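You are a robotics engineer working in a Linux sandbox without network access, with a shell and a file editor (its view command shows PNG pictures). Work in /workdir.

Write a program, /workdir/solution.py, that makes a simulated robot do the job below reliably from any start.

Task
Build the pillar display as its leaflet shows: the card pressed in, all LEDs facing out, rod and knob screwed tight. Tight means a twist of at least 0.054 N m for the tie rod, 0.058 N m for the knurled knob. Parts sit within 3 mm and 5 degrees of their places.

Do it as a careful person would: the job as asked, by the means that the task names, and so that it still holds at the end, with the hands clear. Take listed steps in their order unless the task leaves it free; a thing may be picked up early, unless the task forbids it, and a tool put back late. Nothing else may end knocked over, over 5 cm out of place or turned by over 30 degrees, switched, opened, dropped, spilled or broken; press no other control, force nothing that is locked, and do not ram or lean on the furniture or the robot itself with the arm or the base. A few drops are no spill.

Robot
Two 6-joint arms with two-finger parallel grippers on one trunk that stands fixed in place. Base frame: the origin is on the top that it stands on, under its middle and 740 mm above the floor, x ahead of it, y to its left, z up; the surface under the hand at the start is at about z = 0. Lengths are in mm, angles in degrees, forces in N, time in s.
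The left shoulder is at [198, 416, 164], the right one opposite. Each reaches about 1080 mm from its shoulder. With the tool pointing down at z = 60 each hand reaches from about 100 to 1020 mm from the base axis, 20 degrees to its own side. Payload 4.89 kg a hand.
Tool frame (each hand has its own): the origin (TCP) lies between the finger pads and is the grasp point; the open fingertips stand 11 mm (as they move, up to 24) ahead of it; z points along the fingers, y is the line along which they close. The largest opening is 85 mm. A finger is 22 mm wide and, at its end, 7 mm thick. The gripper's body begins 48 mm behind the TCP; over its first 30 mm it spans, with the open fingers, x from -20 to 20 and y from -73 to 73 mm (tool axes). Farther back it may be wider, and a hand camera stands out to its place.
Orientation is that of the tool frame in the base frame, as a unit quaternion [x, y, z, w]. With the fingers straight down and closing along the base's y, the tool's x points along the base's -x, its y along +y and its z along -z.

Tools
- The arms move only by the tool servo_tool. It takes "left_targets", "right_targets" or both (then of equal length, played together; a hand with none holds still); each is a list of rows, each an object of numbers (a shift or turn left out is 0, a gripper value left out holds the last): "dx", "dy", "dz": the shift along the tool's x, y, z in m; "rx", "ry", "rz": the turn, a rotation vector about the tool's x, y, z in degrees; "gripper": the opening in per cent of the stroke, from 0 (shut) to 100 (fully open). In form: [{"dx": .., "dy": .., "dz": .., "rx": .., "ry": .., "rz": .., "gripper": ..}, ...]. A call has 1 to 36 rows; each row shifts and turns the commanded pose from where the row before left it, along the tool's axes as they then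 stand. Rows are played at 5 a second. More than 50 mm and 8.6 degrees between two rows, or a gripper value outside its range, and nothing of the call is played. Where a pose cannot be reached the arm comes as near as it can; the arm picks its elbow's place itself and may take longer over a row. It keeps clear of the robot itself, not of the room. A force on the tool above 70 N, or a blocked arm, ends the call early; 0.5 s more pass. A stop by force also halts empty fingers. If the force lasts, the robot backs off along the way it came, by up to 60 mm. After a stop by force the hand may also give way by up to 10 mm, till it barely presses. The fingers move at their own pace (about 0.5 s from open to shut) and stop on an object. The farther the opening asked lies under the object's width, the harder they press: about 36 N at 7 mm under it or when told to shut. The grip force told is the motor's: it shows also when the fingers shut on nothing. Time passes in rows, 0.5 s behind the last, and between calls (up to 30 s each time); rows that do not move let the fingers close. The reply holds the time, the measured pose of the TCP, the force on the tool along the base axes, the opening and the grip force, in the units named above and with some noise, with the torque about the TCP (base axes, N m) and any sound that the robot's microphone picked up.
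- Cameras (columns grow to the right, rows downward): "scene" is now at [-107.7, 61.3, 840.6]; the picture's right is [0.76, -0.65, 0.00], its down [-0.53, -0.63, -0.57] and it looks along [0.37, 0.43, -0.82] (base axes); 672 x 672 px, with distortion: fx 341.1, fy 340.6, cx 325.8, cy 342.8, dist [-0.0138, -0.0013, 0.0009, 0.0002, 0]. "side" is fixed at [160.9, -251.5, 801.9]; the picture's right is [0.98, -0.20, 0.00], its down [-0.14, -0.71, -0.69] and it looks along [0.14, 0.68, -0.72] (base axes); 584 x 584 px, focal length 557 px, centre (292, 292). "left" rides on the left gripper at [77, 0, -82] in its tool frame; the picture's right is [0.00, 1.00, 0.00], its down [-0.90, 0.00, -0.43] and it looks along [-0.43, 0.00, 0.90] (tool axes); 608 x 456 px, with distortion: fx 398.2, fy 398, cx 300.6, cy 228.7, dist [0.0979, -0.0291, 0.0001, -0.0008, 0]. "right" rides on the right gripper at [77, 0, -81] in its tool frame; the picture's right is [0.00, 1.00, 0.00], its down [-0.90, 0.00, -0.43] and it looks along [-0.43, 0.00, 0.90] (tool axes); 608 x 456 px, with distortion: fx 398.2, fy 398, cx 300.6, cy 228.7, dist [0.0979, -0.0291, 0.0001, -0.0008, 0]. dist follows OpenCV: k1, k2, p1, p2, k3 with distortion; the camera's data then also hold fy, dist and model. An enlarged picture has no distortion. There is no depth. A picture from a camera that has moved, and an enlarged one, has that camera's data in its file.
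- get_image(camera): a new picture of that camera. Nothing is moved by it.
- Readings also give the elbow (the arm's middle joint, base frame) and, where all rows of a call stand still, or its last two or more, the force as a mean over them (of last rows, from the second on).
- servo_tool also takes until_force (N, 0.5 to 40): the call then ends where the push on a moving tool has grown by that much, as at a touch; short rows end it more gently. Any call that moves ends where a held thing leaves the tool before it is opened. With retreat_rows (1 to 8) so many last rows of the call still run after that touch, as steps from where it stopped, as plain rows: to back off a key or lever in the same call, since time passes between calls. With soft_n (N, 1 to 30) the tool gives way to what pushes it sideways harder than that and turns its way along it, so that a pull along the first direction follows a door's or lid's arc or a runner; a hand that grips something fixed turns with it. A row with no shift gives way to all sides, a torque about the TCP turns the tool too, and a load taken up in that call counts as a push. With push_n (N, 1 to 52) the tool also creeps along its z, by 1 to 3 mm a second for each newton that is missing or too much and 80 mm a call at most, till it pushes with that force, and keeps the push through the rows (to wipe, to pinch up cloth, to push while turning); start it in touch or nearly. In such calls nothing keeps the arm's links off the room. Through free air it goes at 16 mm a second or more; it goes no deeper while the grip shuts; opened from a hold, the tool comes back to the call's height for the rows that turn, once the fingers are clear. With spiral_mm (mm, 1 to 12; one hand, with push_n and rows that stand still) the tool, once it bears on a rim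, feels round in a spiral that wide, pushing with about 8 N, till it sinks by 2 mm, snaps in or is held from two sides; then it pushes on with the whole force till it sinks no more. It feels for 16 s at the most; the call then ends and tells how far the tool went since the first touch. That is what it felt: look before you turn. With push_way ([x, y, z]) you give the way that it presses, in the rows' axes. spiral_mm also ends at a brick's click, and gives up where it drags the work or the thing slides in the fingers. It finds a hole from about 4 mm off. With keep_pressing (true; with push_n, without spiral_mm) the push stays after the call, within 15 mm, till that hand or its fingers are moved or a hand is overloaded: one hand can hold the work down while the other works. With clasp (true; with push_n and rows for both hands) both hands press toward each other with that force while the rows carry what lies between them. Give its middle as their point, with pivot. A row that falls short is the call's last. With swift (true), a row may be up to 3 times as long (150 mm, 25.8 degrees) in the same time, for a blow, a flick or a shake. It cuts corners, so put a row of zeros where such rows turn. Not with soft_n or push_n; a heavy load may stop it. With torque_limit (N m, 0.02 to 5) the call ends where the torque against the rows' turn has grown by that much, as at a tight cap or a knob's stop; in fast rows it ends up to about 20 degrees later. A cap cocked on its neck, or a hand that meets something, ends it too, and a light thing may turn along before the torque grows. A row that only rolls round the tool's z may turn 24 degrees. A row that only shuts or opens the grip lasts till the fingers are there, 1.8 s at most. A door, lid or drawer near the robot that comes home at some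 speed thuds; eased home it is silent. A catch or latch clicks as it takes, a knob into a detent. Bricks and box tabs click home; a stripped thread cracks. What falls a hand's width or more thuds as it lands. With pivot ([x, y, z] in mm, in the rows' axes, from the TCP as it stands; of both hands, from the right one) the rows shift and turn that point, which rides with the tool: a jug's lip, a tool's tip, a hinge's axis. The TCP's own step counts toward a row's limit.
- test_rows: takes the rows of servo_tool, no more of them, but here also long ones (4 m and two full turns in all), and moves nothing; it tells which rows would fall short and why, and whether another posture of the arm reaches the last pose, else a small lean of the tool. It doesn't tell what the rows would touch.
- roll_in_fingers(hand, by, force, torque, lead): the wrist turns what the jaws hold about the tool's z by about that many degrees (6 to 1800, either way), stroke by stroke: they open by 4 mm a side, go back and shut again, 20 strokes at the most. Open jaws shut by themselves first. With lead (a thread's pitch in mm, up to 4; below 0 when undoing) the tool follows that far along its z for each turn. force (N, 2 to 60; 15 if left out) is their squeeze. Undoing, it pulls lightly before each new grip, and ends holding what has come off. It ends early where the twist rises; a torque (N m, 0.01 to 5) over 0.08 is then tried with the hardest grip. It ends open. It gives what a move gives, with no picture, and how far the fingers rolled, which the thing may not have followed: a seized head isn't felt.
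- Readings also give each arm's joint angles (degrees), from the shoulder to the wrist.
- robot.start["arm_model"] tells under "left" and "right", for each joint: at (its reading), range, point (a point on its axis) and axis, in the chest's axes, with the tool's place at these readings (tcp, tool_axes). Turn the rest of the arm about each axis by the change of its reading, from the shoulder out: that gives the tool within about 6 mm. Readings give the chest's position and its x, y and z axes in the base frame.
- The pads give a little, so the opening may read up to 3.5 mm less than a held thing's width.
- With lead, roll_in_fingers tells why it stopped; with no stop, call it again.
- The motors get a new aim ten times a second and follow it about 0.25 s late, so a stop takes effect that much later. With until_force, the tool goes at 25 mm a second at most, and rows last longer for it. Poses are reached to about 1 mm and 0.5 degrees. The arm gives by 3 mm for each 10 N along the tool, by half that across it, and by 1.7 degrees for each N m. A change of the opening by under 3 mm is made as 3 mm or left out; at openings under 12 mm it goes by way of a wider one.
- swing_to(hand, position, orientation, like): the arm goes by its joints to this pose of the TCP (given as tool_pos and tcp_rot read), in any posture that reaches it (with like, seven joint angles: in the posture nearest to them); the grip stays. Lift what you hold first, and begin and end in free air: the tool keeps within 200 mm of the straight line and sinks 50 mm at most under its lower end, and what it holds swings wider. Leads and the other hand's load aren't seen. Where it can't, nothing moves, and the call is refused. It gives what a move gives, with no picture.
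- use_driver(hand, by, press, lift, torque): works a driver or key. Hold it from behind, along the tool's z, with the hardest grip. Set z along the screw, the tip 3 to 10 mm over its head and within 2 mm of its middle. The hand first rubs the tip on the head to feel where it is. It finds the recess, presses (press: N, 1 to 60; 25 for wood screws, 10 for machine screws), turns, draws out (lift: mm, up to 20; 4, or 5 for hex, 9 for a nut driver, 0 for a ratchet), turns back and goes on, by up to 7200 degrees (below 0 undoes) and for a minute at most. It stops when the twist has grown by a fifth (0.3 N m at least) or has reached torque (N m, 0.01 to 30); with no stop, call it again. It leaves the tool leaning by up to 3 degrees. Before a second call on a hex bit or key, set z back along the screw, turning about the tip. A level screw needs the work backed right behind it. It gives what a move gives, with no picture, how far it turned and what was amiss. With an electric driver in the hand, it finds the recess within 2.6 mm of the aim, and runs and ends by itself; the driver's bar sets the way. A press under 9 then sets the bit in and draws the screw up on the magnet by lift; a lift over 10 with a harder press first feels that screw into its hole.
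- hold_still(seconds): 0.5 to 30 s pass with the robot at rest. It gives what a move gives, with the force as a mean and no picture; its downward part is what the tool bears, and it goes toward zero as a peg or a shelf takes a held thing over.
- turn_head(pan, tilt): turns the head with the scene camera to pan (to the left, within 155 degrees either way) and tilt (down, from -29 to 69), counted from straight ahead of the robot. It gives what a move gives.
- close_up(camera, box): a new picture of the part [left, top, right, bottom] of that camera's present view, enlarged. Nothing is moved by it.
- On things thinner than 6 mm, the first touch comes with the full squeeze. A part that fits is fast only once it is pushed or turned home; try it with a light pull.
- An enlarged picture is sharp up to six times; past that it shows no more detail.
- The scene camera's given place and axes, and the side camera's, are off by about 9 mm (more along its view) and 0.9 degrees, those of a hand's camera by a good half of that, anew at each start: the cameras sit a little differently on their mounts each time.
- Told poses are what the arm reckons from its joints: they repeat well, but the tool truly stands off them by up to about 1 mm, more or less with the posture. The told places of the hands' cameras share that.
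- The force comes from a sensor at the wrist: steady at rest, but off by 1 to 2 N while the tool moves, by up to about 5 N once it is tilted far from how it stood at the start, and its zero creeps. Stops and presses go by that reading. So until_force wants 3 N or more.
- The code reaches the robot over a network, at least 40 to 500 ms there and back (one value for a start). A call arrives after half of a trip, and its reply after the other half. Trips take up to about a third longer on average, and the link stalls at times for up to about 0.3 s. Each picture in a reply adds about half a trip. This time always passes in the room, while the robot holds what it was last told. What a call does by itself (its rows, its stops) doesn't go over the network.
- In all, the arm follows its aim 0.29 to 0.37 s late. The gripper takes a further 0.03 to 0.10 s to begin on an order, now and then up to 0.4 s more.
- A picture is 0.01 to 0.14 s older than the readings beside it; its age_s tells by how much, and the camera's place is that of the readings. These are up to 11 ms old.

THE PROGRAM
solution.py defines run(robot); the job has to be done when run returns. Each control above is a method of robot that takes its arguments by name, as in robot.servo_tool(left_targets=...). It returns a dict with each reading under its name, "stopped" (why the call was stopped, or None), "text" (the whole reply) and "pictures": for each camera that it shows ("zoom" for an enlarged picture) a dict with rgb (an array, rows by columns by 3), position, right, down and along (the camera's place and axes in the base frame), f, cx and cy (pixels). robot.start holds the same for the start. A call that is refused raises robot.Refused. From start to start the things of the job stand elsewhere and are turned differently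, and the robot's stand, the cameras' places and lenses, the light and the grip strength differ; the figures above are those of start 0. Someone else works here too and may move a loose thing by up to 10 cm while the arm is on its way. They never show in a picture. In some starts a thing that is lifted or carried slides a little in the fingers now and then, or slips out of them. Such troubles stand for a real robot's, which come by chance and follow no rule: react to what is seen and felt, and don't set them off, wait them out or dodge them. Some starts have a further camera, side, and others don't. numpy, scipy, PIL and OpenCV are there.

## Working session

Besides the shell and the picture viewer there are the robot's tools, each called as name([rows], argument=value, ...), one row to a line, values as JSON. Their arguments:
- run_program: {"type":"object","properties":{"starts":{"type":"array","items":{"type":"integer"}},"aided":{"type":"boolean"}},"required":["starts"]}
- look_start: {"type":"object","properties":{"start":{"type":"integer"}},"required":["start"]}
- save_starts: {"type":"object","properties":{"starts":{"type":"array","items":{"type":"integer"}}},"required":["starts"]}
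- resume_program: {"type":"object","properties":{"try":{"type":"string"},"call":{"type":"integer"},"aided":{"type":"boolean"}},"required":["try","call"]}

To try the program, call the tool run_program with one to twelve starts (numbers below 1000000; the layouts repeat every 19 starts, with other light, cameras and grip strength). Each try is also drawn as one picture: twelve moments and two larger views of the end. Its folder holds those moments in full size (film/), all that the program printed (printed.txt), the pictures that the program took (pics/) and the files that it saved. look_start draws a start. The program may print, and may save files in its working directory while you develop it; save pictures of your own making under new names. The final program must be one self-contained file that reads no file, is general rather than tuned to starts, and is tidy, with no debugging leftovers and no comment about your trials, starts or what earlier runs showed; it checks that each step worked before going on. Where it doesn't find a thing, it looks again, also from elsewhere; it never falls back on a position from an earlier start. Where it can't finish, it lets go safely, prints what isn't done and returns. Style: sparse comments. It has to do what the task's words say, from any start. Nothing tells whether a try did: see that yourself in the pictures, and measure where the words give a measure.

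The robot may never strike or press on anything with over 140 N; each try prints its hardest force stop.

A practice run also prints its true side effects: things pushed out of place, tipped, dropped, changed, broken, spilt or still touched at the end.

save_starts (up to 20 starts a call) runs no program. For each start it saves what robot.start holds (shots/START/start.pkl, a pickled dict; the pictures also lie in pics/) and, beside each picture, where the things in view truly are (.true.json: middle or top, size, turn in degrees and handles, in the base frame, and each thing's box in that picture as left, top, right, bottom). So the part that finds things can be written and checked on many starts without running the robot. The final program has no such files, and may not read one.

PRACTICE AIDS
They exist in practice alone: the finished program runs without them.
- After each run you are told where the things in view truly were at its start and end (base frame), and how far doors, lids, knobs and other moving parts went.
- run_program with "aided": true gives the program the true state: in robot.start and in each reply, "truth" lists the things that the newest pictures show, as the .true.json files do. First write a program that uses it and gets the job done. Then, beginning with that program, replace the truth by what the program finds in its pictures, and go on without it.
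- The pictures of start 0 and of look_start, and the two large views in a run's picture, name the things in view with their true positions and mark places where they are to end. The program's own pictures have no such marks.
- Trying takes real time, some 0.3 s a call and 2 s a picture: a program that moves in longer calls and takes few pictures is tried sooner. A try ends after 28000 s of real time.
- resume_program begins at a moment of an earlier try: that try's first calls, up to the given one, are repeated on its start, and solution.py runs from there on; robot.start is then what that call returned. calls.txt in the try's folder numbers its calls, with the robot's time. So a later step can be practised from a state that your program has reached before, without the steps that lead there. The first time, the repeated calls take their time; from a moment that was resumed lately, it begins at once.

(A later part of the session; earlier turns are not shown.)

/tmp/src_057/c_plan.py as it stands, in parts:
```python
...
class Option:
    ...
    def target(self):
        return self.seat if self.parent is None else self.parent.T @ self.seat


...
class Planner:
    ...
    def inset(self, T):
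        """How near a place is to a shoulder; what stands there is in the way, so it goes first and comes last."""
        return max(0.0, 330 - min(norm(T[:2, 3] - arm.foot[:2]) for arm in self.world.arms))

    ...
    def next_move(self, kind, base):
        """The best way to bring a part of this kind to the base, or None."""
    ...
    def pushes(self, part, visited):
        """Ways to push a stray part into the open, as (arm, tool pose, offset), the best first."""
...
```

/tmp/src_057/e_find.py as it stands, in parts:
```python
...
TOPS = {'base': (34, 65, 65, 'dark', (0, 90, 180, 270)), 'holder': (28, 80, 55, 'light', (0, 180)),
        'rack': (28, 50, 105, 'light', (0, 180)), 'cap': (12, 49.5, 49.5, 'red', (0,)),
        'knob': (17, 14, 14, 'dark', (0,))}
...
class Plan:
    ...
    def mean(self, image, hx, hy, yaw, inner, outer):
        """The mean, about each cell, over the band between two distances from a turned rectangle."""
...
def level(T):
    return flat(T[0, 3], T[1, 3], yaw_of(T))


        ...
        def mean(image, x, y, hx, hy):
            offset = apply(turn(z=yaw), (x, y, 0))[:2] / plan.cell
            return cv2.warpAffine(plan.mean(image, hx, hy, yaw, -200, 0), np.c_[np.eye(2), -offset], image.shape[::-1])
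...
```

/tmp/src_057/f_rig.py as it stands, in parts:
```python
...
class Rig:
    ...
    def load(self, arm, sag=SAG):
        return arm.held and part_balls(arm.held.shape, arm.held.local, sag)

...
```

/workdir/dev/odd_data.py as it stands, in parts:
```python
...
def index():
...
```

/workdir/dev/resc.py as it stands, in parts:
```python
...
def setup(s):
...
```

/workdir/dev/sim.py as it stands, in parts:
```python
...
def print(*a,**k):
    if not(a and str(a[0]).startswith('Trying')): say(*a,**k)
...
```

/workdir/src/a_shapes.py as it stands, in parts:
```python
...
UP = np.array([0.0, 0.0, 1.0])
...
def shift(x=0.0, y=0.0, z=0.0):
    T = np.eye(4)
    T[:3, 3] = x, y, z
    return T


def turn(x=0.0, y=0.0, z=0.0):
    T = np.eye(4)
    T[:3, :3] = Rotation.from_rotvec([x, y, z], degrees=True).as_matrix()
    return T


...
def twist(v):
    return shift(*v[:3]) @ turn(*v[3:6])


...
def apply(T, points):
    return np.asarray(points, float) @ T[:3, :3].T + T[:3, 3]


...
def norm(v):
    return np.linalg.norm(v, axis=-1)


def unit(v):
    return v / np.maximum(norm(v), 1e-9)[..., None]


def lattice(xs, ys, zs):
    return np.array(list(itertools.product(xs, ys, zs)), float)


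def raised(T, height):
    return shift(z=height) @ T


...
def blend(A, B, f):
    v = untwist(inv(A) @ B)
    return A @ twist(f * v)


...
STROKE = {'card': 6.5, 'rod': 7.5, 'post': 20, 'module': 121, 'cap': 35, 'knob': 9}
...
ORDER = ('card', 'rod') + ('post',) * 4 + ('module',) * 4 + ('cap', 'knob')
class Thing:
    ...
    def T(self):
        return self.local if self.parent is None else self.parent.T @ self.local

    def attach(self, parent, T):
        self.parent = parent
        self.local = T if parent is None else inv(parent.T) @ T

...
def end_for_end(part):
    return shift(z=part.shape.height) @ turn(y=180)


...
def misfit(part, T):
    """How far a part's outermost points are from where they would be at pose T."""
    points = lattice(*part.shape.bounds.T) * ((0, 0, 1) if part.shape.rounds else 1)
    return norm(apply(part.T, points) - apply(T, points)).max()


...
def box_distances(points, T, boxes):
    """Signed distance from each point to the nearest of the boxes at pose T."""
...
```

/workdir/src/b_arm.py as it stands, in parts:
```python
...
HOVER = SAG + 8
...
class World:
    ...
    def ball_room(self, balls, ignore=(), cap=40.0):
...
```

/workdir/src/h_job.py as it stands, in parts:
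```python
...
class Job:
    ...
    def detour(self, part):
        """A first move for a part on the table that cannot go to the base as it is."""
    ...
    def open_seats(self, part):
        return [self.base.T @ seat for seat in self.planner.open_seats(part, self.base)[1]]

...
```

```bash
cd /workdir && sed -n '/def trust/,/def spot/p;/def surround/,$p' src/g_sight.py; sed -n '/def pinpoint/,/def in_hand/p' src/g_sight.py; sed -n '95,216p' src/a_shapes.py
```

```text
    def trust(self, thing, T):
        """Less than 1 for a place at which the thing was looked for in vain."""
        return 0.85 ** sum(t is thing and gap(T, at)[0] < 15 for t, at in self.refuted)

    def vacant(self, thing, T):
        others = [t for t in self.standing() if t is not thing and t not in self.sought]
        return all(box_distances(T[:3, 3], t.T, t.shape.boxes) > 5 for t in others)

    def spot(self, view, thing, centre=None):
    def surround(self, point, distance, offsets, points=None):
        """Pictures of a point, with the camera as near as may be to these offsets from above it."""
        views, arm = [], None
        for offset in offsets:
            poses = [(cost + norm((T @ MOUNT)[:2, 3] - point[:2] - offset) / (distance / 25), T)
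                     for cost, T in self.around(point, (distance, distance + 60), arm and arm.T)]
            with suppress(NoWay):
                arm = self.vantage([a for a in self.world.arms if a.calibrated], [], poses)
                views.append(self.rig.picture(arm, points))
        return views

    def follow(self, views):
        """Takes in shifts of the things on the table, such as a falling part causes."""
        for thing in self.standing():
            def best_fit():
                return max((self.fit(view, thing) for view in views), key=lambda m: m.fits.sum() * m.support())
            before, match = thing.local, best_fit()
            if match.support() < 0.45 and len(match.points) > 40:
                score, T = max((self.spot(view, thing, before[:2, 3]) for view in views), key=lambda f: f[0])
                if score > 0.7:
                    self.admit(thing, T)
                    match = best_fit()
            thing.local = match.T if match.support() > 0.55 and max(gap(match.T, before)) > 2 else before
            note('follow', thing.kind, f'{match.support():.2f}', untwist(inv(before) @ thing.T)) if thing.local is not before else 0  # DBG

    def sightings(self, part, place, likely, sides):
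        """Looks for a part round a place, first from afar and then from near; yields (score, pose, views)."""
        views = self.surround(np.r_[place, 20], 400, 170 * np.r_[sides, [(0, 0)]])
        if len(views) < 2:
            return
        self.follow(views)
        found = self.hunt(views, part, place).candidates(likely)
        note('far', part.kind, np.round(place), *[f'{s:.2f}' for s, _ in found[:3]], view=views[-1], more=views)  # DBG
        while found and found[0][0] > 0.2:
            middle = apply(found[0][1], part.shape.bounds.mean(0))
            same = [norm(apply(T, part.shape.bounds.mean(0)) - middle) < 30 for _, T in found]
            seeds = [T for (_, T), near in zip(found, same) if near][:6]
            found = [f for f, near in zip(found, same) if not near and f[0] > 0.3]
            ghost = Thing(part.kind, seeds[0])
            self.world.things.append(ghost)
            try:
                frame = np.r_[lattice(*np.add.outer(middle, (-45, 45))), ghost.corners()]
                close = self.surround(middle, 260, 95 * sides, frame)
            finally:
                self.world.things.remove(ghost)
            close = close if len(close) > 2 else close + views
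            score, T = self.hunt(close, part, middle[:2]).candidates(seeds)[0]
            note('near', part.kind, f'{score:.2f}', truth(part, T), view=close[0], more=close, pose=T)  # DBG
            yield score * self.trust(part, T), T, close

    def search(self, part, places, likely):
        """Looks for a fallen part round each of the places in turn; gives its pose and the views that show it."""
        best = (0.0, None, [])
        for k, place in enumerate(places + places[:1]):
            sides = np.array([turn(z=a + 60 * k)[:2, 0] for a in (0, 120, 240)])
            for sighting in self.sightings(part, place, likely, sides):
                best = max(best, sighting, key=lambda s: s[0])
                if best[0] > 0.3:
                    break
            if best[0] > max(0.26 - 0.03 * k, 0.17):
                return best[1:]
        raise Hopeless(f'the fallen {part.kind} was not found')

    def free_spots(self, part, length=0.0):
        """Bare places on the mat with room for a part, the nearest to the base first."""
        middle, radius = self.kit['base'].T[:2, 3], max(norm(part.shape.bounds[1, :2]) + 30, length + 15)
        plan, mat, _ = bare_mat(self.views, [(c - 400, c + 400) for c in middle], 10)
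        bare = cv2.erode((mat > 0.6).astype(np.uint8), np.ones((2 * round(radius / 10) + 1,) * 2), borderValue=0)
        points = plan.points[::2, ::2][bare[::2, ::2] > 0]
        balls = np.c_[points + radius * UP, np.full(len(points), radius)][:, None]
        points = points[self.world.ball_room(balls, [part]) > 0, :2]
        spots = []
        for point in sorted(points, key=lambda p: norm(p - middle) + 2 * self.planner.inset(shift(*p))):
            spots += [point] if all(norm(point - spot) > 50 for spot in spots) else []
        return spots[:16]
    def pinpoint(self, arm, part):
        """Measures a part by itself, from close above."""
        leaning, turning, found = part.kind == 'rod', not part.shape.rounds, []
        view, before = self.rig.picture(arm, part.corners(), 90 if leaning else 25), part.T
        if part.views:
            hunt = self.hunt(part.views + [view], part, before[:2, 3])
            _, T = hunt.settle(before, False)
            near = self.match(hunt.views[-1], [Thing(part.kind, T)], T, [part]).refine((1, 1, 1, 0, 0, 0))
            note('pin2', part.kind, f'{_:.2f}', untwist(inv(before) @ T), truth(part), match=near)  # DBG
            if near.support() < 0.25 or gap(before, T)[0] > 8:
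                raise Missing(f'the {part.kind} is not where it was seen')
            return part.attach(part.parent, near.change @ T)
        for angle in (0, 180) if part.kind == 'module' else (0,):
            part.attach(part.parent, before @ turn(z=angle))
            for reach in ((0, 0, 0, 10, 10, 0), (0, 0, 0, 2, 2, 0)) if leaning else ((3, 3, 0, 0, 0, 0),):
                match = self.match(view, [part], part.T @ shift(z=24 if part.parent else 0)).search(reach)
                match.refine((0.6, 0.6, 0.5, 3, 3, 0) if leaning else (2, 2, 0.4, 0.5, 0.3, 2 * turning))
                part.attach(part.parent, match.change @ part.T)
            facing = 2 * greenness(view, [part]) if part.kind == 'module' else 0
            found.append((match.support() + facing, match.support(), part.T))
            note('pin', part.kind, f'{facing:.2f}', untwist(inv(before) @ part.T), truth(part), match=match)  # DBG
        _, support, T = max(found, key=lambda f: f[0])
        part.attach(part.parent, T)
        if (support < (0.55 if leaning else 0.4) or part.kind in ('card', 'rod') and tint(view, part) == 0
                or part.kind == 'knob' and hole_shows([view], T @ end_for_end(part)) > 0.1):
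            part.attach(part.parent, before)
            raise Missing(f'the {part.kind} is not where it was seen')
        if gap(before, T)[1] > 4.5:
            raise Moved(f'the {part.kind} stands otherwise than it was thought to')

    def in_hand(self, arm):
    c = [(x + i * hx, y + j * hy, z) for i, j in ((-1, -1), (1, -1), (1, 1), (-1, 1))]
    return [(c[k], c[(k + 1) % 4]) for k in range(4)]


def uprights(hx, hy, z0, z1, y=0.0):
    return [((i * hx, y + j * hy, z0), (i * hx, y + j * hy, z1)) for i in (-1, 1) for j in (-1, 1)]


def circle(r, z):
    c = [(r * math.cos(a), r * math.sin(a), z) for a in np.linspace(0, 2 * math.pi, 9)]
    return list(zip(c, c[1:]))


def cross(z, outer, groove, core):
    """The section of a corner post."""
    quarter = [(core, groove), (outer, groove), (outer, outer), (groove, outer), (groove, core)]
    c = [tuple(p) for a in range(0, 360, 90) for p in apply(flat(0, 0, a, z), np.c_[quarter, np.zeros(5)])]
    return list(zip(c, c[1:] + c[:1]))


def slab(hx, hy, z0, z1, y=0.0):
    return outline(hx, hy, z0, y=y) + uprights(hx, hy, z0, z1, y=y) + outline(hx, hy, z1, y=y)


class Shape:
    """Boxes, round pieces (radius, foot, top), the edges that show in pictures and how rough these are."""

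    def __init__(self, boxes=(), rounds=(), edges=(), rough=0.3):
        self.boxes = np.array(list(boxes) + [box(r, r, a, b) for r, a, b in rounds])
        self.screens = np.array(list(boxes) + [box(0.7 * r, 0.7 * r, a, b) for r, a, b in rounds])
        self.rounds, self.rough = rounds, rough
        self.edges = np.array(edges, float).reshape(-1, 2, 3)
        self.bounds = np.array([self.boxes[:, 0].min(0), self.boxes[:, 1].max(0)])
        self.height = self.bounds[1, 2]


CORNERS = ((1, 1), (-1, 1), (-1, -1), (1, -1))
POST_HOLES = ((0, -32), (0, 32), (-55, -32), (-55, 32))
RACK_SLOTS = (-81, -27, 27, 81)

SHAPES = {
    'base': Shape(
        [box(65, 65, 0, 34), box(20.1, 4.5, 34, 42, y=17)],
        edges=outline(65, 65, 34) + outline(20.1, 4.5, 42, y=17)
        + [e for i, j in CORNERS for e in outline(8.95, 8.95, 34, 37.5 * i, 37.5 * j)]),
    'holder': Shape([box(80, 55, 0, 28)], edges=outline(80, 55, 28) + outline(80, 55, 0)),
    'rack': Shape([box(50, 105, 0, 28)], edges=outline(50, 105, 28) + outline(50, 105, 0)),
    'card': Shape(
        [box(20, 1, 7, 59), box(16, 1, 0, 7), box(13, 3.5, 34, 52)],
        edges=slab(20, 1, 7, 59) + outline(16, 1, 0) + slab(13, 3.5, 34, 52)),
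    'rod': Shape(rounds=[(5.95, 7.1, 123), (3, 125.2, 155.5), (2.1, 155.5, 157.1), (3, 0, 6)]),
    'post': Shape(
        [box(7.5, 7.5, 0, 141)],
        edges=uprights(7.5, 7.5, 2, 139) + cross(141, 6.65, 3, 3.55) + cross(1.4, 7.5, 2.1, 3.55)),
    'module': Shape(
        [box(29.4, 2.5, 0, 120, y=-4), box(33, 1.5, 1.3, 118.7), box(24.5, 2.5, 2, 118, y=4)],
        edges=slab(29.4, 2.5, 0, 120, y=-4) + slab(33, 1.5, 1.3, 118.7)[:8] + outline(32.4, 0.8, 120)[1::2]
        + slab(24.5, 2.5, 2, 118, y=4)),
    'cap': Shape(
        [box(49.5, 49.5, 0, 12), box(17, 17, 12, 26)],
        edges=slab(49.5, 49.5, 0, 12) + outline(17, 17, 26) + circle(3.4, 26)),
    'knob': Shape(rounds=[(13.6, 0, 17)], rough=0.6),
}

SEATS = {
    'card': [shift(0, 17, 35.5)],
    'rod': [shift(z=26.5)],
    'post': [shift(37.5 * i, 37.5 * j, 14) for i, j in CORNERS],
    'module': [turn(z=a) @ shift(0, -37.5, 34) for a in (0, 90, 180, 270)],
    'cap': [shift(z=148.5)],
    'knob': [shift(z=174.5)],
}
# How far above its seat a part meets the mouth that takes it.
STROKE = {'card': 6.5, 'rod': 7.5, 'post': 20, 'module': 121, 'cap': 35, 'knob': 9}
# Turns about its own axis that leave a part the same.
TURNS = {'card': (0,), 'post': range(0, 360, 90), 'module': (0,), 'cap': range(0, 360, 90),
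         'rod': range(0, 360, 45), 'knob': range(0, 360, 45)}
ORDER = ('card', 'rod') + ('post',) * 4 + ('module',) * 4 + ('cap', 'knob')


class Thing:
    """A thing that lies on the table (no parent) or rides on another thing or in a hand."""

    def __init__(self, kind, local, parent=None):
        self.kind, self.local, self.parent = kind, local, parent
        self.shape = SHAPES[kind]
        self.home = None if parent is None else (parent, local)
        self.views, self.sunk = [], 0  # of a stray part: the pictures that show it, and how deep it may stick

    @property
    def T(self):
        return self.local if self.parent is None else self.parent.T @ self.local

    def attach(self, parent, T):
        self.parent = parent
        self.local = T if parent is None else inv(parent.T) @ T

    @property
    def astray(self):
        return self.parent is None and bool(self.views)

    @property
    def leaning(self):
        return np.abs(self.T[2, :3]).max() < 0.995

    @property
    def upright(self):
        return self.T[2, 2] > 0.85

    @property
    def solid(self):
        return self.T, self.shape.boxes

    def corners(self):
        return apply(self.T, lattice(*self.shape.bounds.T))

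    def drawn(self, G, distance):
        """The tool's pose in a grasp G, drawn back along an upright part, or else upward along the pads."""
        y = (self.T @ G)[:3, 1]
        return shift(*distance * (self.T[:3, 2] if self.upright else (UP - y[2] * y) / (1 - y[2] ** 2))) @ self.T @ G
```

```bash
cd /workdir && python3 -c "import mujoco; print(mujoco.__version__)"; cat dev/resc.py; echo -----; cat dev/resc2.py; echo ----; grep -H "^[0-9]* dropped " runs/0[45]*/log.txt | sed 's/runs.//;s/.log.txt//' | cut -c1-90
```

```text
3.10.0
import sys; sys.path.insert(0,'/workdir/dev')
from lib import *
from plan_test import layout
def setup(s):
    L=layout(s); st=pickle.load(open(f'/workdir/shots/{s}/start.pkl','rb'))
    arms=[Arm('left',(60,420)),Arm('right',(60,-420))]
    for a in arms:
        a.T=shift(*st[a.name+'_tool_pos']); a.T[:3,:3]=Rotation.from_quat(st[a.name+'_tcp_rot']).as_matrix(); a.calibrated=True
    w=World(arms); th={k:Thing(k,flat(*L[k])) for k in ('base','holder','rack','cap','knob')}
    w.things=list(th.values())+stock(th['holder'],th['rack'])
    lx,ly,lyaw=L['leaflet']; w.fence(flat(lx,ly,lyaw+90)@shift(-97),(lx+120,L['holder'][1]+320,-1200))
    r,b={0:((0,0),(30,5)),6:((15,-1),(0,0)),8:((59,12),(0,0)),10:((15,-1),(0,0)),11:((45,-6),(0,0)),12:((15,-1),(0,0)),15:((73,18),(23,19))}.get(s,((0,0),(0,0)))
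    th['rack'].local=shift(*r)@th['rack'].local; th['base'].local=shift(*b)@th['base'].local
    return w,th
if __name__=='__main__':
  for s,pose in ((11,[322.7,604.1,39.0,-21.9,118.2,-113.9]),(17,[358.8,177.5,3.7,87.5,25.9,25.8]),(18,[442.1,589.9,3.7,-17.0,-117.2,118.4])):
    w,th=setup(s); p=Planner(w); card=[t for t in w.things if t.kind=='card'][0]; card.attach(None,twist(np.array(pose))); card.views=[1]
    print(s,card.T[:3,2],card.T[:3,1])
    for across in (0,1):
        ch=slanted_grasps('card',across)
        for arm in w.arms:
            a=p.rate(arm,[[card.drawn(g.G,h) for h in (0,25,32)] for g in ch],min(ch[0].width+SPARE,85),[card])
            b=p.rate(arm,[[card.drawn(g.G,1)] for g in ch],ch[0].width,[card])
            c=[p.seating(card,arm,g,th['holder'],[card.home[1]]) is not None for g in ch]
            print(across,arm.name,len(ch),(a<np.inf).sum(),(b<np.inf).sum(),sum(c),((a+b<np.inf)&c).sum())
            if across:
              for g in ch:
                T=card.T@g.G
                if T[2,2]<-0.3 and arm.name=='left' and s==17: print('   ',np.round(T[2,2],2),T[2,3].round(1),w.room(arm,T,58,[card]).round(1),w.room(arm,raised(T,1),40,[card]).round(1))
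-----
from resc import *
class S:
    def __init__(s,w,th,p): s.w,s.th,s.p=w,th,p
    def free_spots(s,part,length=0.0):
        middle, radius = s.th['base'].T[:2, 3], max(norm(part.shape.bounds[1, :2]) + 30, length + 15)
        pts=lattice(np.arange(150,600,30),np.arange(middle[1]-400,middle[1]+400,30),(0,))
        ok=np.min([box_distances(pts+(0,0,5),T,b) for T,b in s.w.solids([part])],0)>radius+10
        pts=pts[ok][:,:2]
        return sorted(pts,key=lambda p:norm(p-middle)+2*s.p.inset(shift(*p)))[:40:3]
rng=np.random.default_rng(int(sys.argv[1]))
for kind in sys.argv[2:]:
  kind,_,mode=kind.partition(':')
  out=[]
  for n in range(14):
    s=int(rng.integers(19)); w,th=setup(s); p=Planner(w); base=th['base']
    for k in ORDER[:ORDER.index(kind)]:
        t=[t for t in w.things if t.kind==k and t.parent is not base][0]; t.attach(base,base.T@p.open_seats(t,base)[1][0])
    for a in w.arms:
        o=p.seating(Thing('knob',np.eye(4)),a,grasps('knob')[0],*p.open_seats(th['knob'],base))
        if o: a.T=raised(o.target@o.grasp.G,100)
    part=[t for t in w.things if t.kind==kind][0]; part.home=(part.parent,part.local); src=part.T[:2,3]
    for _ in range(1000):
        f=rng.random(); xy=src*f+(1-f)*base.T[:2,3]+rng.normal(0,60,2); T=flat(*xy,rng.uniform(0,360))@(end_for_end(part) if mode=='up' else lying(part)[rng.integers(2)*len(lying(part))//2])
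        P=apply(T,lattice(*np.linspace(*part.shape.bounds,5).T))
        if min(box_distances(P,A,b).min() for A,b in w.solids([part]))>1 and min(norm(xy-a.foot[:2]) for a in w.arms)>130: break
    part.attach(None,T); part.views=[1]
    if part.shape.rounds: part.local = part.T @ turn(z=math.degrees(math.atan2(-part.T[2, 0], part.T[2, 1])))
    job=Job.__new__(Job); job.planner=p; job.sight=S(w,th,p); job.base=base; t0=time.time()
    o=job.detour(part)
    d=min(box_distances(P,A,b).min() for A,b in w.solids([part]))
    if o is None:
        kept=part.local; t1=time.time(); k=-1; ok=None
        for k,(a,T,off) in enumerate(p.fingertip_drags(part)):
            part.local=shift(*off)@kept; ok=job.detour(part)
            if ok: break
        part.local=kept; print('>> drag',k,off.round() if k>=0 else None,bool(ok),f'{time.time()-t1:.0f}s',flush=True)
    if 0:
        picks=[(p.rate(a,[[part.drawn(g.G,h) for h in (0,25,32)] for g in ch],min(ch[0].width+sp,85),[part])<np.inf).sum() for sp in (18,8) for a in w.arms for ch in [slanted_grasps(kind,1)]]
        print('  ',kind,s,xy.round(),round(yaw_of(T)),picks,len(job.sight.free_spots(part,part.shape.height/2)),flush=True)
    print(kind,s,xy.round(),f"d{d:.0f} {time.time()-t0:.0f}s",o and (o.parent.kind if o.parent else "stand" if o.seat[2,2]>.5 else "lay",round(o.cost)),flush=True)
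    out.append(f"{'NONE' if o is None else o.parent.kind if o.parent else 'stand' if o.seat[2,2]>.5 else 'lay'}({d:.0f},{time.time()-t0:.0f}s)")
  print(kind,*out,flush=True)
----
040_start78:1042 dropped knob [ 219.76 -133.63  221.83]
043_start58:171 dropped card [275.8  135.02 213.69]
043_start68:627 dropped post [294.11 585.56  70.5 ]
043_start71:154 dropped card [267.9  125.66 213.87]
043_start71:315 dropped card [356.45 283.68 211.44]
043_start71:690 dropped post [220.21 204.32 213.8 ]
043_start71:840 dropped post [222.59 123.59 178.15]
043_start71:1073 dropped module [250.72 -10.12 205.55]
043_start71:1488 dropped module [306.27 -87.    44.97]
043_start71:2137 dropped module [362.99 386.88 287.33]
043_start78:185 dropped card [354.6    0.09 203.22]
043_start78:474 dropped rod [318.96  85.59 215.01]
043_start78:973 dropped module [ 319.49 -151.58  146.66]
043_start79:198 dropped card [320.24 242.28 199.61]
043_start80:173 dropped card [299.18 181.29 212.83]
043_start80:404 dropped card [358.18  39.17  31.08]
043_start80:566 dropped rod [327.25  60.51 131.25]
043_start80:1083 dropped post [384.33  77.57 213.7 ]
043_start80:1475 dropped module [339.22   8.89 276.99]
043_start80:5533 dropped module [ 350.52 -107.59   32.02]
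044_start102:565 dropped post [412.15 -33.06  71.72]
045_start58:793 dropped module [ 296.02 -227.12  285.14]
045_start58:1025 dropped cap [ 323.27 -103.37  216.61]
045_start71:149 dropped card [267.93 126.36 213.82]
045_start71:588 dropped post [229.09 266.4  210.37]
045_start78:143 dropped card [357.43 -66.25 213.56]
045_start79:694 dropped module [379.84  27.89 274.25]
045_start79:876 dropped module [417.62 114.04 261.3 ]
045_start79:1019 dropped module [408.05   6.24  59.77]
049_start78:1998 dropped rod [349.05 -49.85 102.48]
049_start78:2428 dropped post [377.45 158.3   60.2 ]
050_start105:517 dropped card [321.52 471.37  27.44]
051_start113:1235 dropped cap [373.99 115.58 181.31]
051_start113:1337 dropped knob [323.13 187.54 219.9 ]
052_start117:963 dropped cap [194.36 -69.57 221.22]
052_start118:177 dropped card [286.38 216.9   60.26]
053_start123:447 dropped post [344.96 439.88  60.22]
053_start123:596 dropped post [406.23 422.88  57.1 ]
054_start128:586 dropped module [ 179.67 -120.03   60.4 ]
054_start130:804 dropped module [ 259.58 -219.13   50.36]
057_start140:666 dropped module [ 326.2  -250.67   52.98]
057_start140:745 dropped module [ 327.8  -251.85   52.81]
057_start140:919 dropped cap [ 403.72 -328.74  216.97]
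057_start145:674 dropped module [269.13 303.43 216.34]
058_start149:171 dropped card [256.35 -54.16 147.77]
```

```bash
cd /workdir && cat > dev/tumble.py <<'EOF'
"""My own rough drop model: samples resting poses of a part that leaves the fingers on its way."""
from resc import *
import mujoco
def geom(T,lo,hi,extra=''):
    c=apply(T,(lo+hi)/2)/1e3; q=Rotation.from_matrix(T[:3,:3]).as_quat()[[3,0,1,2]]
    return f'<geom type="box" pos="{c[0]} {c[1]} {c[2]}" size="{" ".join(map(str,(hi-lo)/2e3))}" quat="{" ".join(map(str,q))}" {extra}/>'
def cyl(T,r,a,b):
    p=apply(T,[(0,0,a),(0,0,b)])/1e3
    return f'<geom type="cylinder" size="{r/1e3}" fromto="{" ".join(map(str,p.ravel()))}"/>'
def geoms(t,T):
    if t.shape.rounds: return ''.join(cyl(T,*r) for r in t.shape.rounds)
    return ''.join(geom(T,*b) for b in t.shape.boxes)
def fall(w,part,T,v,om):
    st=''.join(geoms(t,t.T) for t in w.things if t is not part)
    st+=geom(w.fixed[0][0],np.array([0,-215,0.]),np.array([4,215,320.]))
    for a in w.arms: st+=cyl(shift(*a.foot),75,0,22)+cyl(shift(*a.foot),60,22,230)
    st+=cyl(np.eye(4),55,0,30)+cyl(np.eye(4),25,30,500)
    q=Rotation.from_matrix(T[:3,:3]).as_quat()[[3,0,1,2]]
    xml=f'''<mujoco><option timestep="0.001" cone="elliptic" integrator="implicitfast"/><default><geom friction="0.6 0.005 0.0002" solref="0.004 0.8" condim="4"/></default>
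    <worldbody><geom type="plane" size="3 3 .1"/>{st}<body pos="{" ".join(map(str,T[:3,3]/1e3))}" quat="{" ".join(map(str,q))}"><freejoint/>{geoms(part,np.eye(4))}</body></worldbody></mujoco>'''
    m=mujoco.MjModel.from_xml_string(xml); d=mujoco.MjData(m); d.qvel[:3]=v/1e3; d.qvel[3:]=om
    for k in range(8):
        mujoco.mj_step(m,d,500)
        if k and np.abs(d.qvel).max()<0.01: break
        if k>1: d.qvel[:]*=0.3
    R=shift(*d.qpos[:3]*1e3); R[:3,:3]=Rotation.from_quat(d.qpos[[4,5,6,3]]).as_matrix()
    return R
def state(s,step):
    w,th=setup(s); p=Planner(w); base=th['base']
    for k in ORDER[:step]:
        o=p.next_move(k,base)
        t=o.part if o else [t for t in w.things if t.kind==k and t.parent is not base][0]
        t.attach(base,o.target if o else base.T@p.open_seats(t,base)[1][0])
    return w,th,p
if __name__=='__main__':
    rng=np.random.default_rng(int(sys.argv[1])); out=[]
    for s in range(19):
        w,th=setup(s); p=Planner(w); base=th['base']
        for step,k in enumerate(ORDER):
            o=p.next_move(k,base)
            part=o.part if o else [t for t in w.things if t.kind==k and t.parent is not base][0]
            seat=o.target if o else base.T@p.open_seats(part,base)[1][0]
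            a,b=part.T,seat; top=max(212,b[2,3]+STROKE[k]+HOVER)
            way=[raised(a,34),raised(a,top-a[2,3]),raised(b,top-b[2,3]),raised(b,STROKE[k]+HOVER)]
            L=np.array([norm((y-x)[:3,3])+1e-3 for x,y in zip(way,way[1:])])
            for n in range(int(sys.argv[2])):
                i=rng.choice(3,p=L/L.sum()); T=blend(way[i],way[i+1],rng.random())@twist(np.r_[0,0,0,rng.normal(0,4,3)])
                v=unit((way[i+1]-way[i])[:3,3]+1e-6)*rng.uniform(60,230)
                R=fall(w,part,T,v,rng.normal(0,1.0,3))
                things=[(t.kind,t.local,None if t.parent is None else w.things.index(t.parent)) for t in w.things]
                tools=[(raised(o.target@o.grasp.G,200) if o and arm is o.arm else arm.T) for arm in w.arms]
                out.append(dict(s=s,step=step,kind=k,index=w.things.index(part),T=R,things=things,tools=tools,leg=i))
            part.attach(base,seat)
        print(s,len(out),flush=True)
    pickle.dump(out,open(f'/workdir/dev/tumbles{sys.argv[1]}.pkl','wb'))
EOF
export OMP_NUM_THREADS=1 OPENBLAS_NUM_THREADS=1; cd dev; time python3 tumble.py 1 3 | tail -2
```

```text
17 648
18 684
real	1m11.101s
user	1m5.102s
sys	0m0.279s
```

```bash
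cd /workdir && cat > dev/tumble_eval.py <<'EOF'
from resc import *
import collections
class S:
    def __init__(s,w,th,p): s.w,s.th,s.p,s.refuted=w,th,p,[]
    def standing(s): return [t for t in s.w.things if t.kind in TOPS and t.parent is None]
    def free_spots(s,part,length=0.0):
        middle, radius = s.th['base'].T[:2, 3], max(norm(part.shape.bounds[1, :2]) + 30, length + 15)
        pts=lattice(np.arange(40+radius,600,20),np.arange(middle[1]-400,middle[1]+400,20),(0,))
        pts=pts[np.min([norm(pts-a.foot) for a in s.w.arms]+[norm(pts)],0)>85+radius]
        balls = np.c_[pts + radius * UP, np.full(len(pts), radius)][:, None]
        pts = pts[s.w.ball_room(balls, [part]) > 0, :2]; spots=[]
        for point in sorted(pts, key=lambda p: norm(p - middle) + 2 * s.p.inset(shift(*p))):
            spots += [point] if all(norm(point - spot) > 50 for spot in spots) else []
        return spots[:16]
def case(c):
    w,th=setup(c['s'])
    for t,(k,local,par) in zip(w.things,c['things']): t.local,t.parent=local,None if par is None else w.things[par]
    for a,T in zip(w.arms,c['tools']): a.T=T
    part=w.things[c['index']]; part.home=(part.parent,part.local); home=part.T
    part.attach(None,c['T']); part.views=[1]
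    if part.kind in ('post', 'module') and part.T[2, 2] < -0.3: part.local = part.T @ end_for_end(part)
    if part.kind == 'card' and part.T[:3, 0] @ home[:3, 0] < 0: part.local = part.T @ turn(z=180)
    if part.shape.rounds: part.local = part.T @ turn(z=math.degrees(math.atan2(-part.T[2, 0], part.T[2, 1])))
    if part.kind in TOPS and misfit(part, level(part.T)) < 3: part.local, part.views = level(part.T), []
    p=Planner(w); job=Job.__new__(Job); job.planner=p; job.sight=S(w,th,p); job.base=th['base']; job.rack=th['rack']; job.world=w
    return job,part
def describe(job,part):
    P=apply(part.T,lattice(*np.linspace(*part.shape.bounds,7).T)); w=job.world
    near=sorted((box_distances(P,*t.solid).min(),t.kind+('*' if t.parent is job.base else '')) for t in w.things if t is not part)
    near=sorted(near+[(norm(P[:,:2]-a.foot[:2]).min()-75,'foot') for a in w.arms]+[(norm(P[:,:2]).min()-55,'mast'),(box_distances(P,w.fixed[0][0],np.array([[(0,-215,0),(4,215,320)]])).min(),'leaflet')])
    mid=apply(part.T,part.shape.bounds.mean(0))
    return f"mid {mid.round()} up {part.T[2,:3].round(2)} "+' '.join(f'{k}:{d:.0f}' for d,k in near[:4] if d<45)
def judge(job,part):
    o=job.planner.next_move(part.kind,job.base) if not part.astray or part.upright else None
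    if o and o.part is not part: o=None
    o=o or job.detour(part)
    if o: return 'OK-'+(o.parent.kind if o.parent else 'stand' if o.seat[2,2]>.5 else 'lay')
    if not part.astray: return 'FAIL-level'
    kept=part.local; n=0
    for arm,T,off in itertools.islice(job.planner.pushes(part,[]),24):
        n+=1; part.local=shift(*off)@kept; good=job.detour(part); part.local=kept
        if good: return 'PUSH'
    return 'FAIL-someway' if n else 'FAIL'
if __name__=='__main__':
    C=pickle.load(open(sys.argv[1],'rb')); k,n=map(int,sys.argv[2].split('/'))
    ids=[int(x) for x in sys.argv[3].split(',')] if len(sys.argv)>3 else range(len(C))
    for i in list(ids)[k::n]:
        job,part=case(C[i]); t0=time.time(); d=describe(job,part); r=judge(job,part)
        print(i,C[i]['s'],C[i]['step'],part.kind,r,f'{time.time()-t0:.0f}s',d,flush=True)
EOF
export OMP_NUM_THREADS=1 OPENBLAS_NUM_THREADS=1; cd dev; (nohup python3 tumble_eval.py tumbles1.pkl 0/2 > /tmp/t0.txt 2>&1 &); (nohup python3 tumble_eval.py tumbles1.pkl 1/2 > /tmp/t1.txt 2>&1 &); sleep 400; cat /tmp/t0.txt /tmp/t1.txt | awk '{print $4,$5}' | sort | uniq -c; grep -h FAIL /tmp/t0.txt /tmp/t1.txt | sort -n | head -50
```

```text
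      1 cap FAIL
      2 cap FAIL-someway
     18 cap OK-base
      8 card OK-base
      9 card OK-lay
      6 card PUSH
     15 knob OK-base
      2 knob OK-lay
      1 knob OK-stand
      1 knob PUSH
      5 module FAIL
     10 module FAIL-someway
      2 module OK-base
      6 module OK-lay
     34 module OK-rack
     25 module OK-stand
      8 module PUSH
     67 post OK-base
      9 post OK-holder
      1 post OK-lay
      7 post OK-stand
      6 post PUSH
      1 rod FAIL
      2 rod FAIL-someway
      9 rod OK-holder
      7 rod OK-lay
      3 rod PUSH
18 0 6 module FAIL-someway 29s mid [408. 617.  23.] up [ 1. -1.  0.] holder:4
19 0 6 module FAIL-someway 8s mid [393. 423.  24.] up [ 1.  1. -0.] base:2 rack:12 post*:16 post*:22
26 0 8 module FAIL-someway 7s mid [306. 442.  94.] up [ 0. -0.  1.] post*:-1 base:-0 rod*:2 module*:3
54 1 6 module FAIL-someway 13s mid [328. -96.  18.] up [-1. -1.  0.] base:2 rack:19 post*:24 module:36
57 1 7 module FAIL-someway 26s mid [ 84. -88.  17.] up [ 0. -1. -0.] mast:-1 knob:1
58 1 7 module FAIL-someway 7s mid [ 98. -26.  23.] up [ 0.  1. -0.] mast:-12 base:27 knob:34
65 1 9 module FAIL-someway 14s mid [ 451. -156.   20.] up [ 1. -1. -0.] rack:1 leaflet:6
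91 2 6 module FAIL 2s mid [ 407. -186.   27.] up [ 1. -1. -0.] module:1 base:2 rack:3 module:3
97 2 8 module FAIL 3s mid [ 329. -140.   30.] up [ 1. -0.  0.] base:3 rack:4 post*:9 post*:9
99 2 9 module FAIL-someway 3s mid [ 368. -179.   26.] up [ 1.  1. -0.] base:0 rack:2 post*:23 module*:40
113 3 1 rod FAIL 11s mid [168. 648.   6.] up [-0.  1. -0.] 
137 3 9 module FAIL-someway 10s mid [517. -47.  22.] up [-1. -1. -0.] rack:-2 leaflet:-2
166 4 7 module FAIL 2s mid [236.  -3.  25.] up [1. 1. 0.] base:2 rack:4 knob:5 module*:16
174 4 10 cap FAIL-someway 6s mid [174. -74.  17.] up [-0.  0. -1.] rack:-11 knob:2
176 4 10 cap FAIL 1s mid [246. -26.  29.] up [-1. -0. -1.] rack:-2 knob:2 base:5 post*:23
183 5 1 rod FAIL-someway 16s mid [386. 168.  34.] up [0. 1. 0.] holder:-0 post:6 post:7 post:14
199 5 6 module FAIL 3s mid [ 451. -181.   24.] up [-1.  1.  0.] rack:4 leaflet:5 module:7 module:15
219 6 1 rod FAIL-someway 11s mid [145. 421.   6.] up [ 0.  1. -0.] foot:3
238 6 7 module FAIL 4s mid [312. 396.  62.] up [ 1. -0.  1.] post*:-2 post*:-2 base:3 rack:10
239 6 7 module FAIL-someway 6s mid [426. 353.  22.] up [-1.  1.  0.] rack:1 base:3 module:9 module:17
248 6 10 cap FAIL-someway 6s mid [432. 356.  19.] up [ 0.  0. -1.] rack:-11 base:8 post*:28 leaflet:31
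```

```bash
sleep 560; cat /tmp/t0.txt /tmp/t1.txt | wc -l
```

```text
568
```

```bash
sleep 170; cat /tmp/t0.txt /tmp/t1.txt | wc -l; cat /tmp/t0.txt /tmp/t1.txt | awk '{print $4,$5}' | sort | uniq -c | tr '\n' ';'; echo; grep -h FAIL /tmp/t0.txt /tmp/t1.txt | sort -k4,4 -k1,1n | sed 's/FAIL-someway/F?/;s/  */ /g' | cut -c1-130
```

```text
611
      2 cap FAIL;      5 cap FAIL-someway;     45 cap OK-base;      1 cap OK-stand;      3 card FAIL;      3 card FAIL-someway;     17 card OK-base;      1 card OK-holder;     16 card OK-lay;     13 card PUSH;      1 knob FAIL-level;     30 knob OK-base;      5 knob OK-lay;      9 knob OK-stand;      3 knob PUSH;     10 module FAIL;     20 module FAIL-someway;      4 module OK-base;      9 module OK-lay;     92 module OK-rack;     54 module OK-stand;     15 module PUSH;      3 post FAIL-someway;    141 post OK-base;     27 post OK-holder;      3 post OK-lay;     16 post OK-stand;     14 post PUSH;      1 rod FAIL;      3 rod FAIL-someway;      1 rod OK-base;     20 rod OK-holder;     19 rod OK-lay;      5 rod PUSH;
174 4 10 cap F? 6s mid [174. -74. 17.] up [-0. 0. -1.] rack:-11 knob:2
176 4 10 cap FAIL 1s mid [246. -26. 29.] up [-1. -0. -1.] rack:-2 knob:2 base:5 post*:23
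247 6 10 cap F? 14s mid [372. 312. 41.] up [-0. -0. -1.] rack:-0 base:13 post*:33 module*:34
248 6 10 cap F? 6s mid [432. 356. 19.] up [ 0. 0. -1.] rack:-11 base:8 post*:28 leaflet:31
284 7 10 cap F? 19s mid [ 374. -263. 41.] up [-0. -0. -1.] rack:-0
535 14 10 cap FAIL 1s mid [173. -56. 36.] up [-0. 0. -1.] rack:1 base:8 post*:29 module*:30
570 15 10 cap F? 4s mid [232. 444. 19.] up [ 0. 0. -1.] rack:-9 base:24 post*:45
398 11 0 card F? 9s mid [324. 642. 31.] up [0. 1. 0.] holder:-0 rod:4 post:23 base:26
468 13 0 card FAIL 4s mid [428. 235. 45.] up [1. 1. 0.] post:-2 holder:-2 post:11 rod:24
506 14 0 card F? 12s mid [319. 198. 16.] up [-1. 1. -0.] holder:0
540 15 0 card F? 85s mid [417. 568. 23.] up [-0. 1. -1.] holder:-1 rod:-1 knob:42
542 15 0 card FAIL 11s mid [410. 608. 57.] up [0. 0. 1.] rod:-2 holder:-0 post:18 post:38
612 17 0 card FAIL 6s mid [530. 237. 23.] up [-0. 1. -1.] leaflet:-2 holder:4 post:19 post:42
287 7 11 knob FAIL-level 0s mid [334. -86. 8.] up [0. 0. 1.] base:3 module*:29 post*:30 post*:37
18 0 6 module F? 29s mid [408. 617. 23.] up [ 1. -1. 0.] holder:4
19 0 6 module F? 8s mid [393. 423. 24.] up [ 1. 1. -0.] base:2 rack:12 post*:16 post*:22
26 0 8 module F? 7s mid [306. 442. 94.] up [ 0. -0. 1.] post*:-1 base:-0 rod*:2 module*:3
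54 1 6 module F? 13s mid [328. -96. 18.] up [-1. -1. 0.] base:2 rack:19 post*:24 module:36
57 1 7 module F? 26s mid [ 84. -88. 17.] up [ 0. -1. -0.] mast:-1 knob:1
58 1 7 module F? 7s mid [ 98. -26. 23.] up [ 0. 1. -0.] mast:-12 base:27 knob:34
65 1 9 module F? 14s mid [ 451. -156. 20.] up [ 1. -1. -0.] rack:1 leaflet:6
91 2 6 module FAIL 2s mid [ 407. -186. 27.] up [ 1. -1. -0.] module:1 base:2 rack:3 module:3
97 2 8 module FAIL 3s mid [ 329. -140. 30.] up [ 1. -0. 0.] base:3 rack:4 post*:9 post*:9
99 2 9 module F? 3s mid [ 368. -179. 26.] up [ 1. 1. -0.] base:0 rack:2 post*:23 module*:40
137 3 9 module F? 10s mid [517. -47. 22.] up [-1. -1. -0.] rack:-2 leaflet:-2
166 4 7 module FAIL 2s mid [236. -3. 25.] up [1. 1. 0.] base:2 rack:4 knob:5 module*:16
199 5 6 module FAIL 3s mid [ 451. -181. 24.] up [-1. 1. 0.] rack:4 leaflet:5 module:7 module:15
238 6 7 module FAIL 4s mid [312. 396. 62.] up [ 1. -0. 1.] post*:-2 post*:-2 base:3 rack:10
239 6 7 module F? 6s mid [426. 353. 22.] up [-1. 1. 0.] rack:1 base:3 module:9 module:17
279 7 9 module FAIL 9s mid [-4069. 3433. 6.] up [ 0. -1. 0.] 
306 8 6 module F? 14s mid [224. 562. 40.] up [-0. 1. 1.] post*:1 base:2 card*:6 post*:17
351 9 9 module F? 15s mid [483. 215. 19.] up [-1. -1. 0.] base:-3 leaflet:-2 post*:17 module*:30
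353 9 9 module F? 22s mid [480. 217. 17.] up [ 0. -1. -0.] leaflet:-2 base:27
378 10 6 module F? 9s mid [203. 595. 6.] up [ 0. -1. 0.] base:2 holder:23 post*:28
414 11 6 module F? 6s mid [387. 415. 37.] up [ 1. -1. 0.] module:-1 rack:1 module:3 module:5
461 12 9 module F? 7s mid [329. 396. 20.] up [ 0. 1. -0.] rack:3 base:9 knob:21 post*:31
488 13 6 module F? 16s mid [ 330. -138. 23.] up [-1. -1. 0.] rack:3 module:8 module:19 cap:29
522 14 6 module FAIL 9s mid [98. -1. 6.] up [ 0. 1. -0.] mast:10 base:19 rack:27 post*:42
524 14 6 module FAIL 1s mid [163. -6. 55.] up [ 1. -0. 1.] post*:-0 base:2 rack:7 module:13
527 14 7 module FAIL 5s mid [-28. 69. 22.] up [ 1. -1. 0.] mast:-10
528 14 8 module F? 14s mid [165. 235. 17.] up [-0. -1. -0.] holder:-2 base:38
558 15 6 module F? 15s mid [223. 442. 20.] up [-1. -1. 0.] rack:2 base:28
560 15 6 module F? 6s mid [228. 486. 26.] up [-0. 1. 0.] base:0 rack:3 post*:6 card*:37
630 17 6 module FAIL 18s mid [220. 205. 67.] up [ 1. 0. -0.] post*:-1 base:-0 post*:3 card*:5
411 11 5 post F? 10s mid [184. 451. 36.] up [-1. 0. -0.] foot:-14 base:1 card*:41
476 13 2 post F? 6s mid [472. 282. 35.] up [ 0. -1. -0.] holder:-0 post:1 leaflet:4 post:17
512 14 2 post F? 16s mid [161. 293. 7.] up [ 1. -0. 0.] holder:7 foot:22 post:23
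113 3 1 rod FAIL 11s mid [168. 648. 6.] up [-0. 1. -0.] 
183 5 1 rod F? 16s mid [386. 168. 34.] up [0. 1. 0.] holder:-0 post:6 post:7 post:14
219 6 1 rod F? 11s mid [145. 421. 6.] up [ 0. 1. -0.] foot:3
472 13 1 rod F? 4s mid [439. 141. 6.] up [-0. 1. -0.] knob:-1 leaflet:8 holder:10
```

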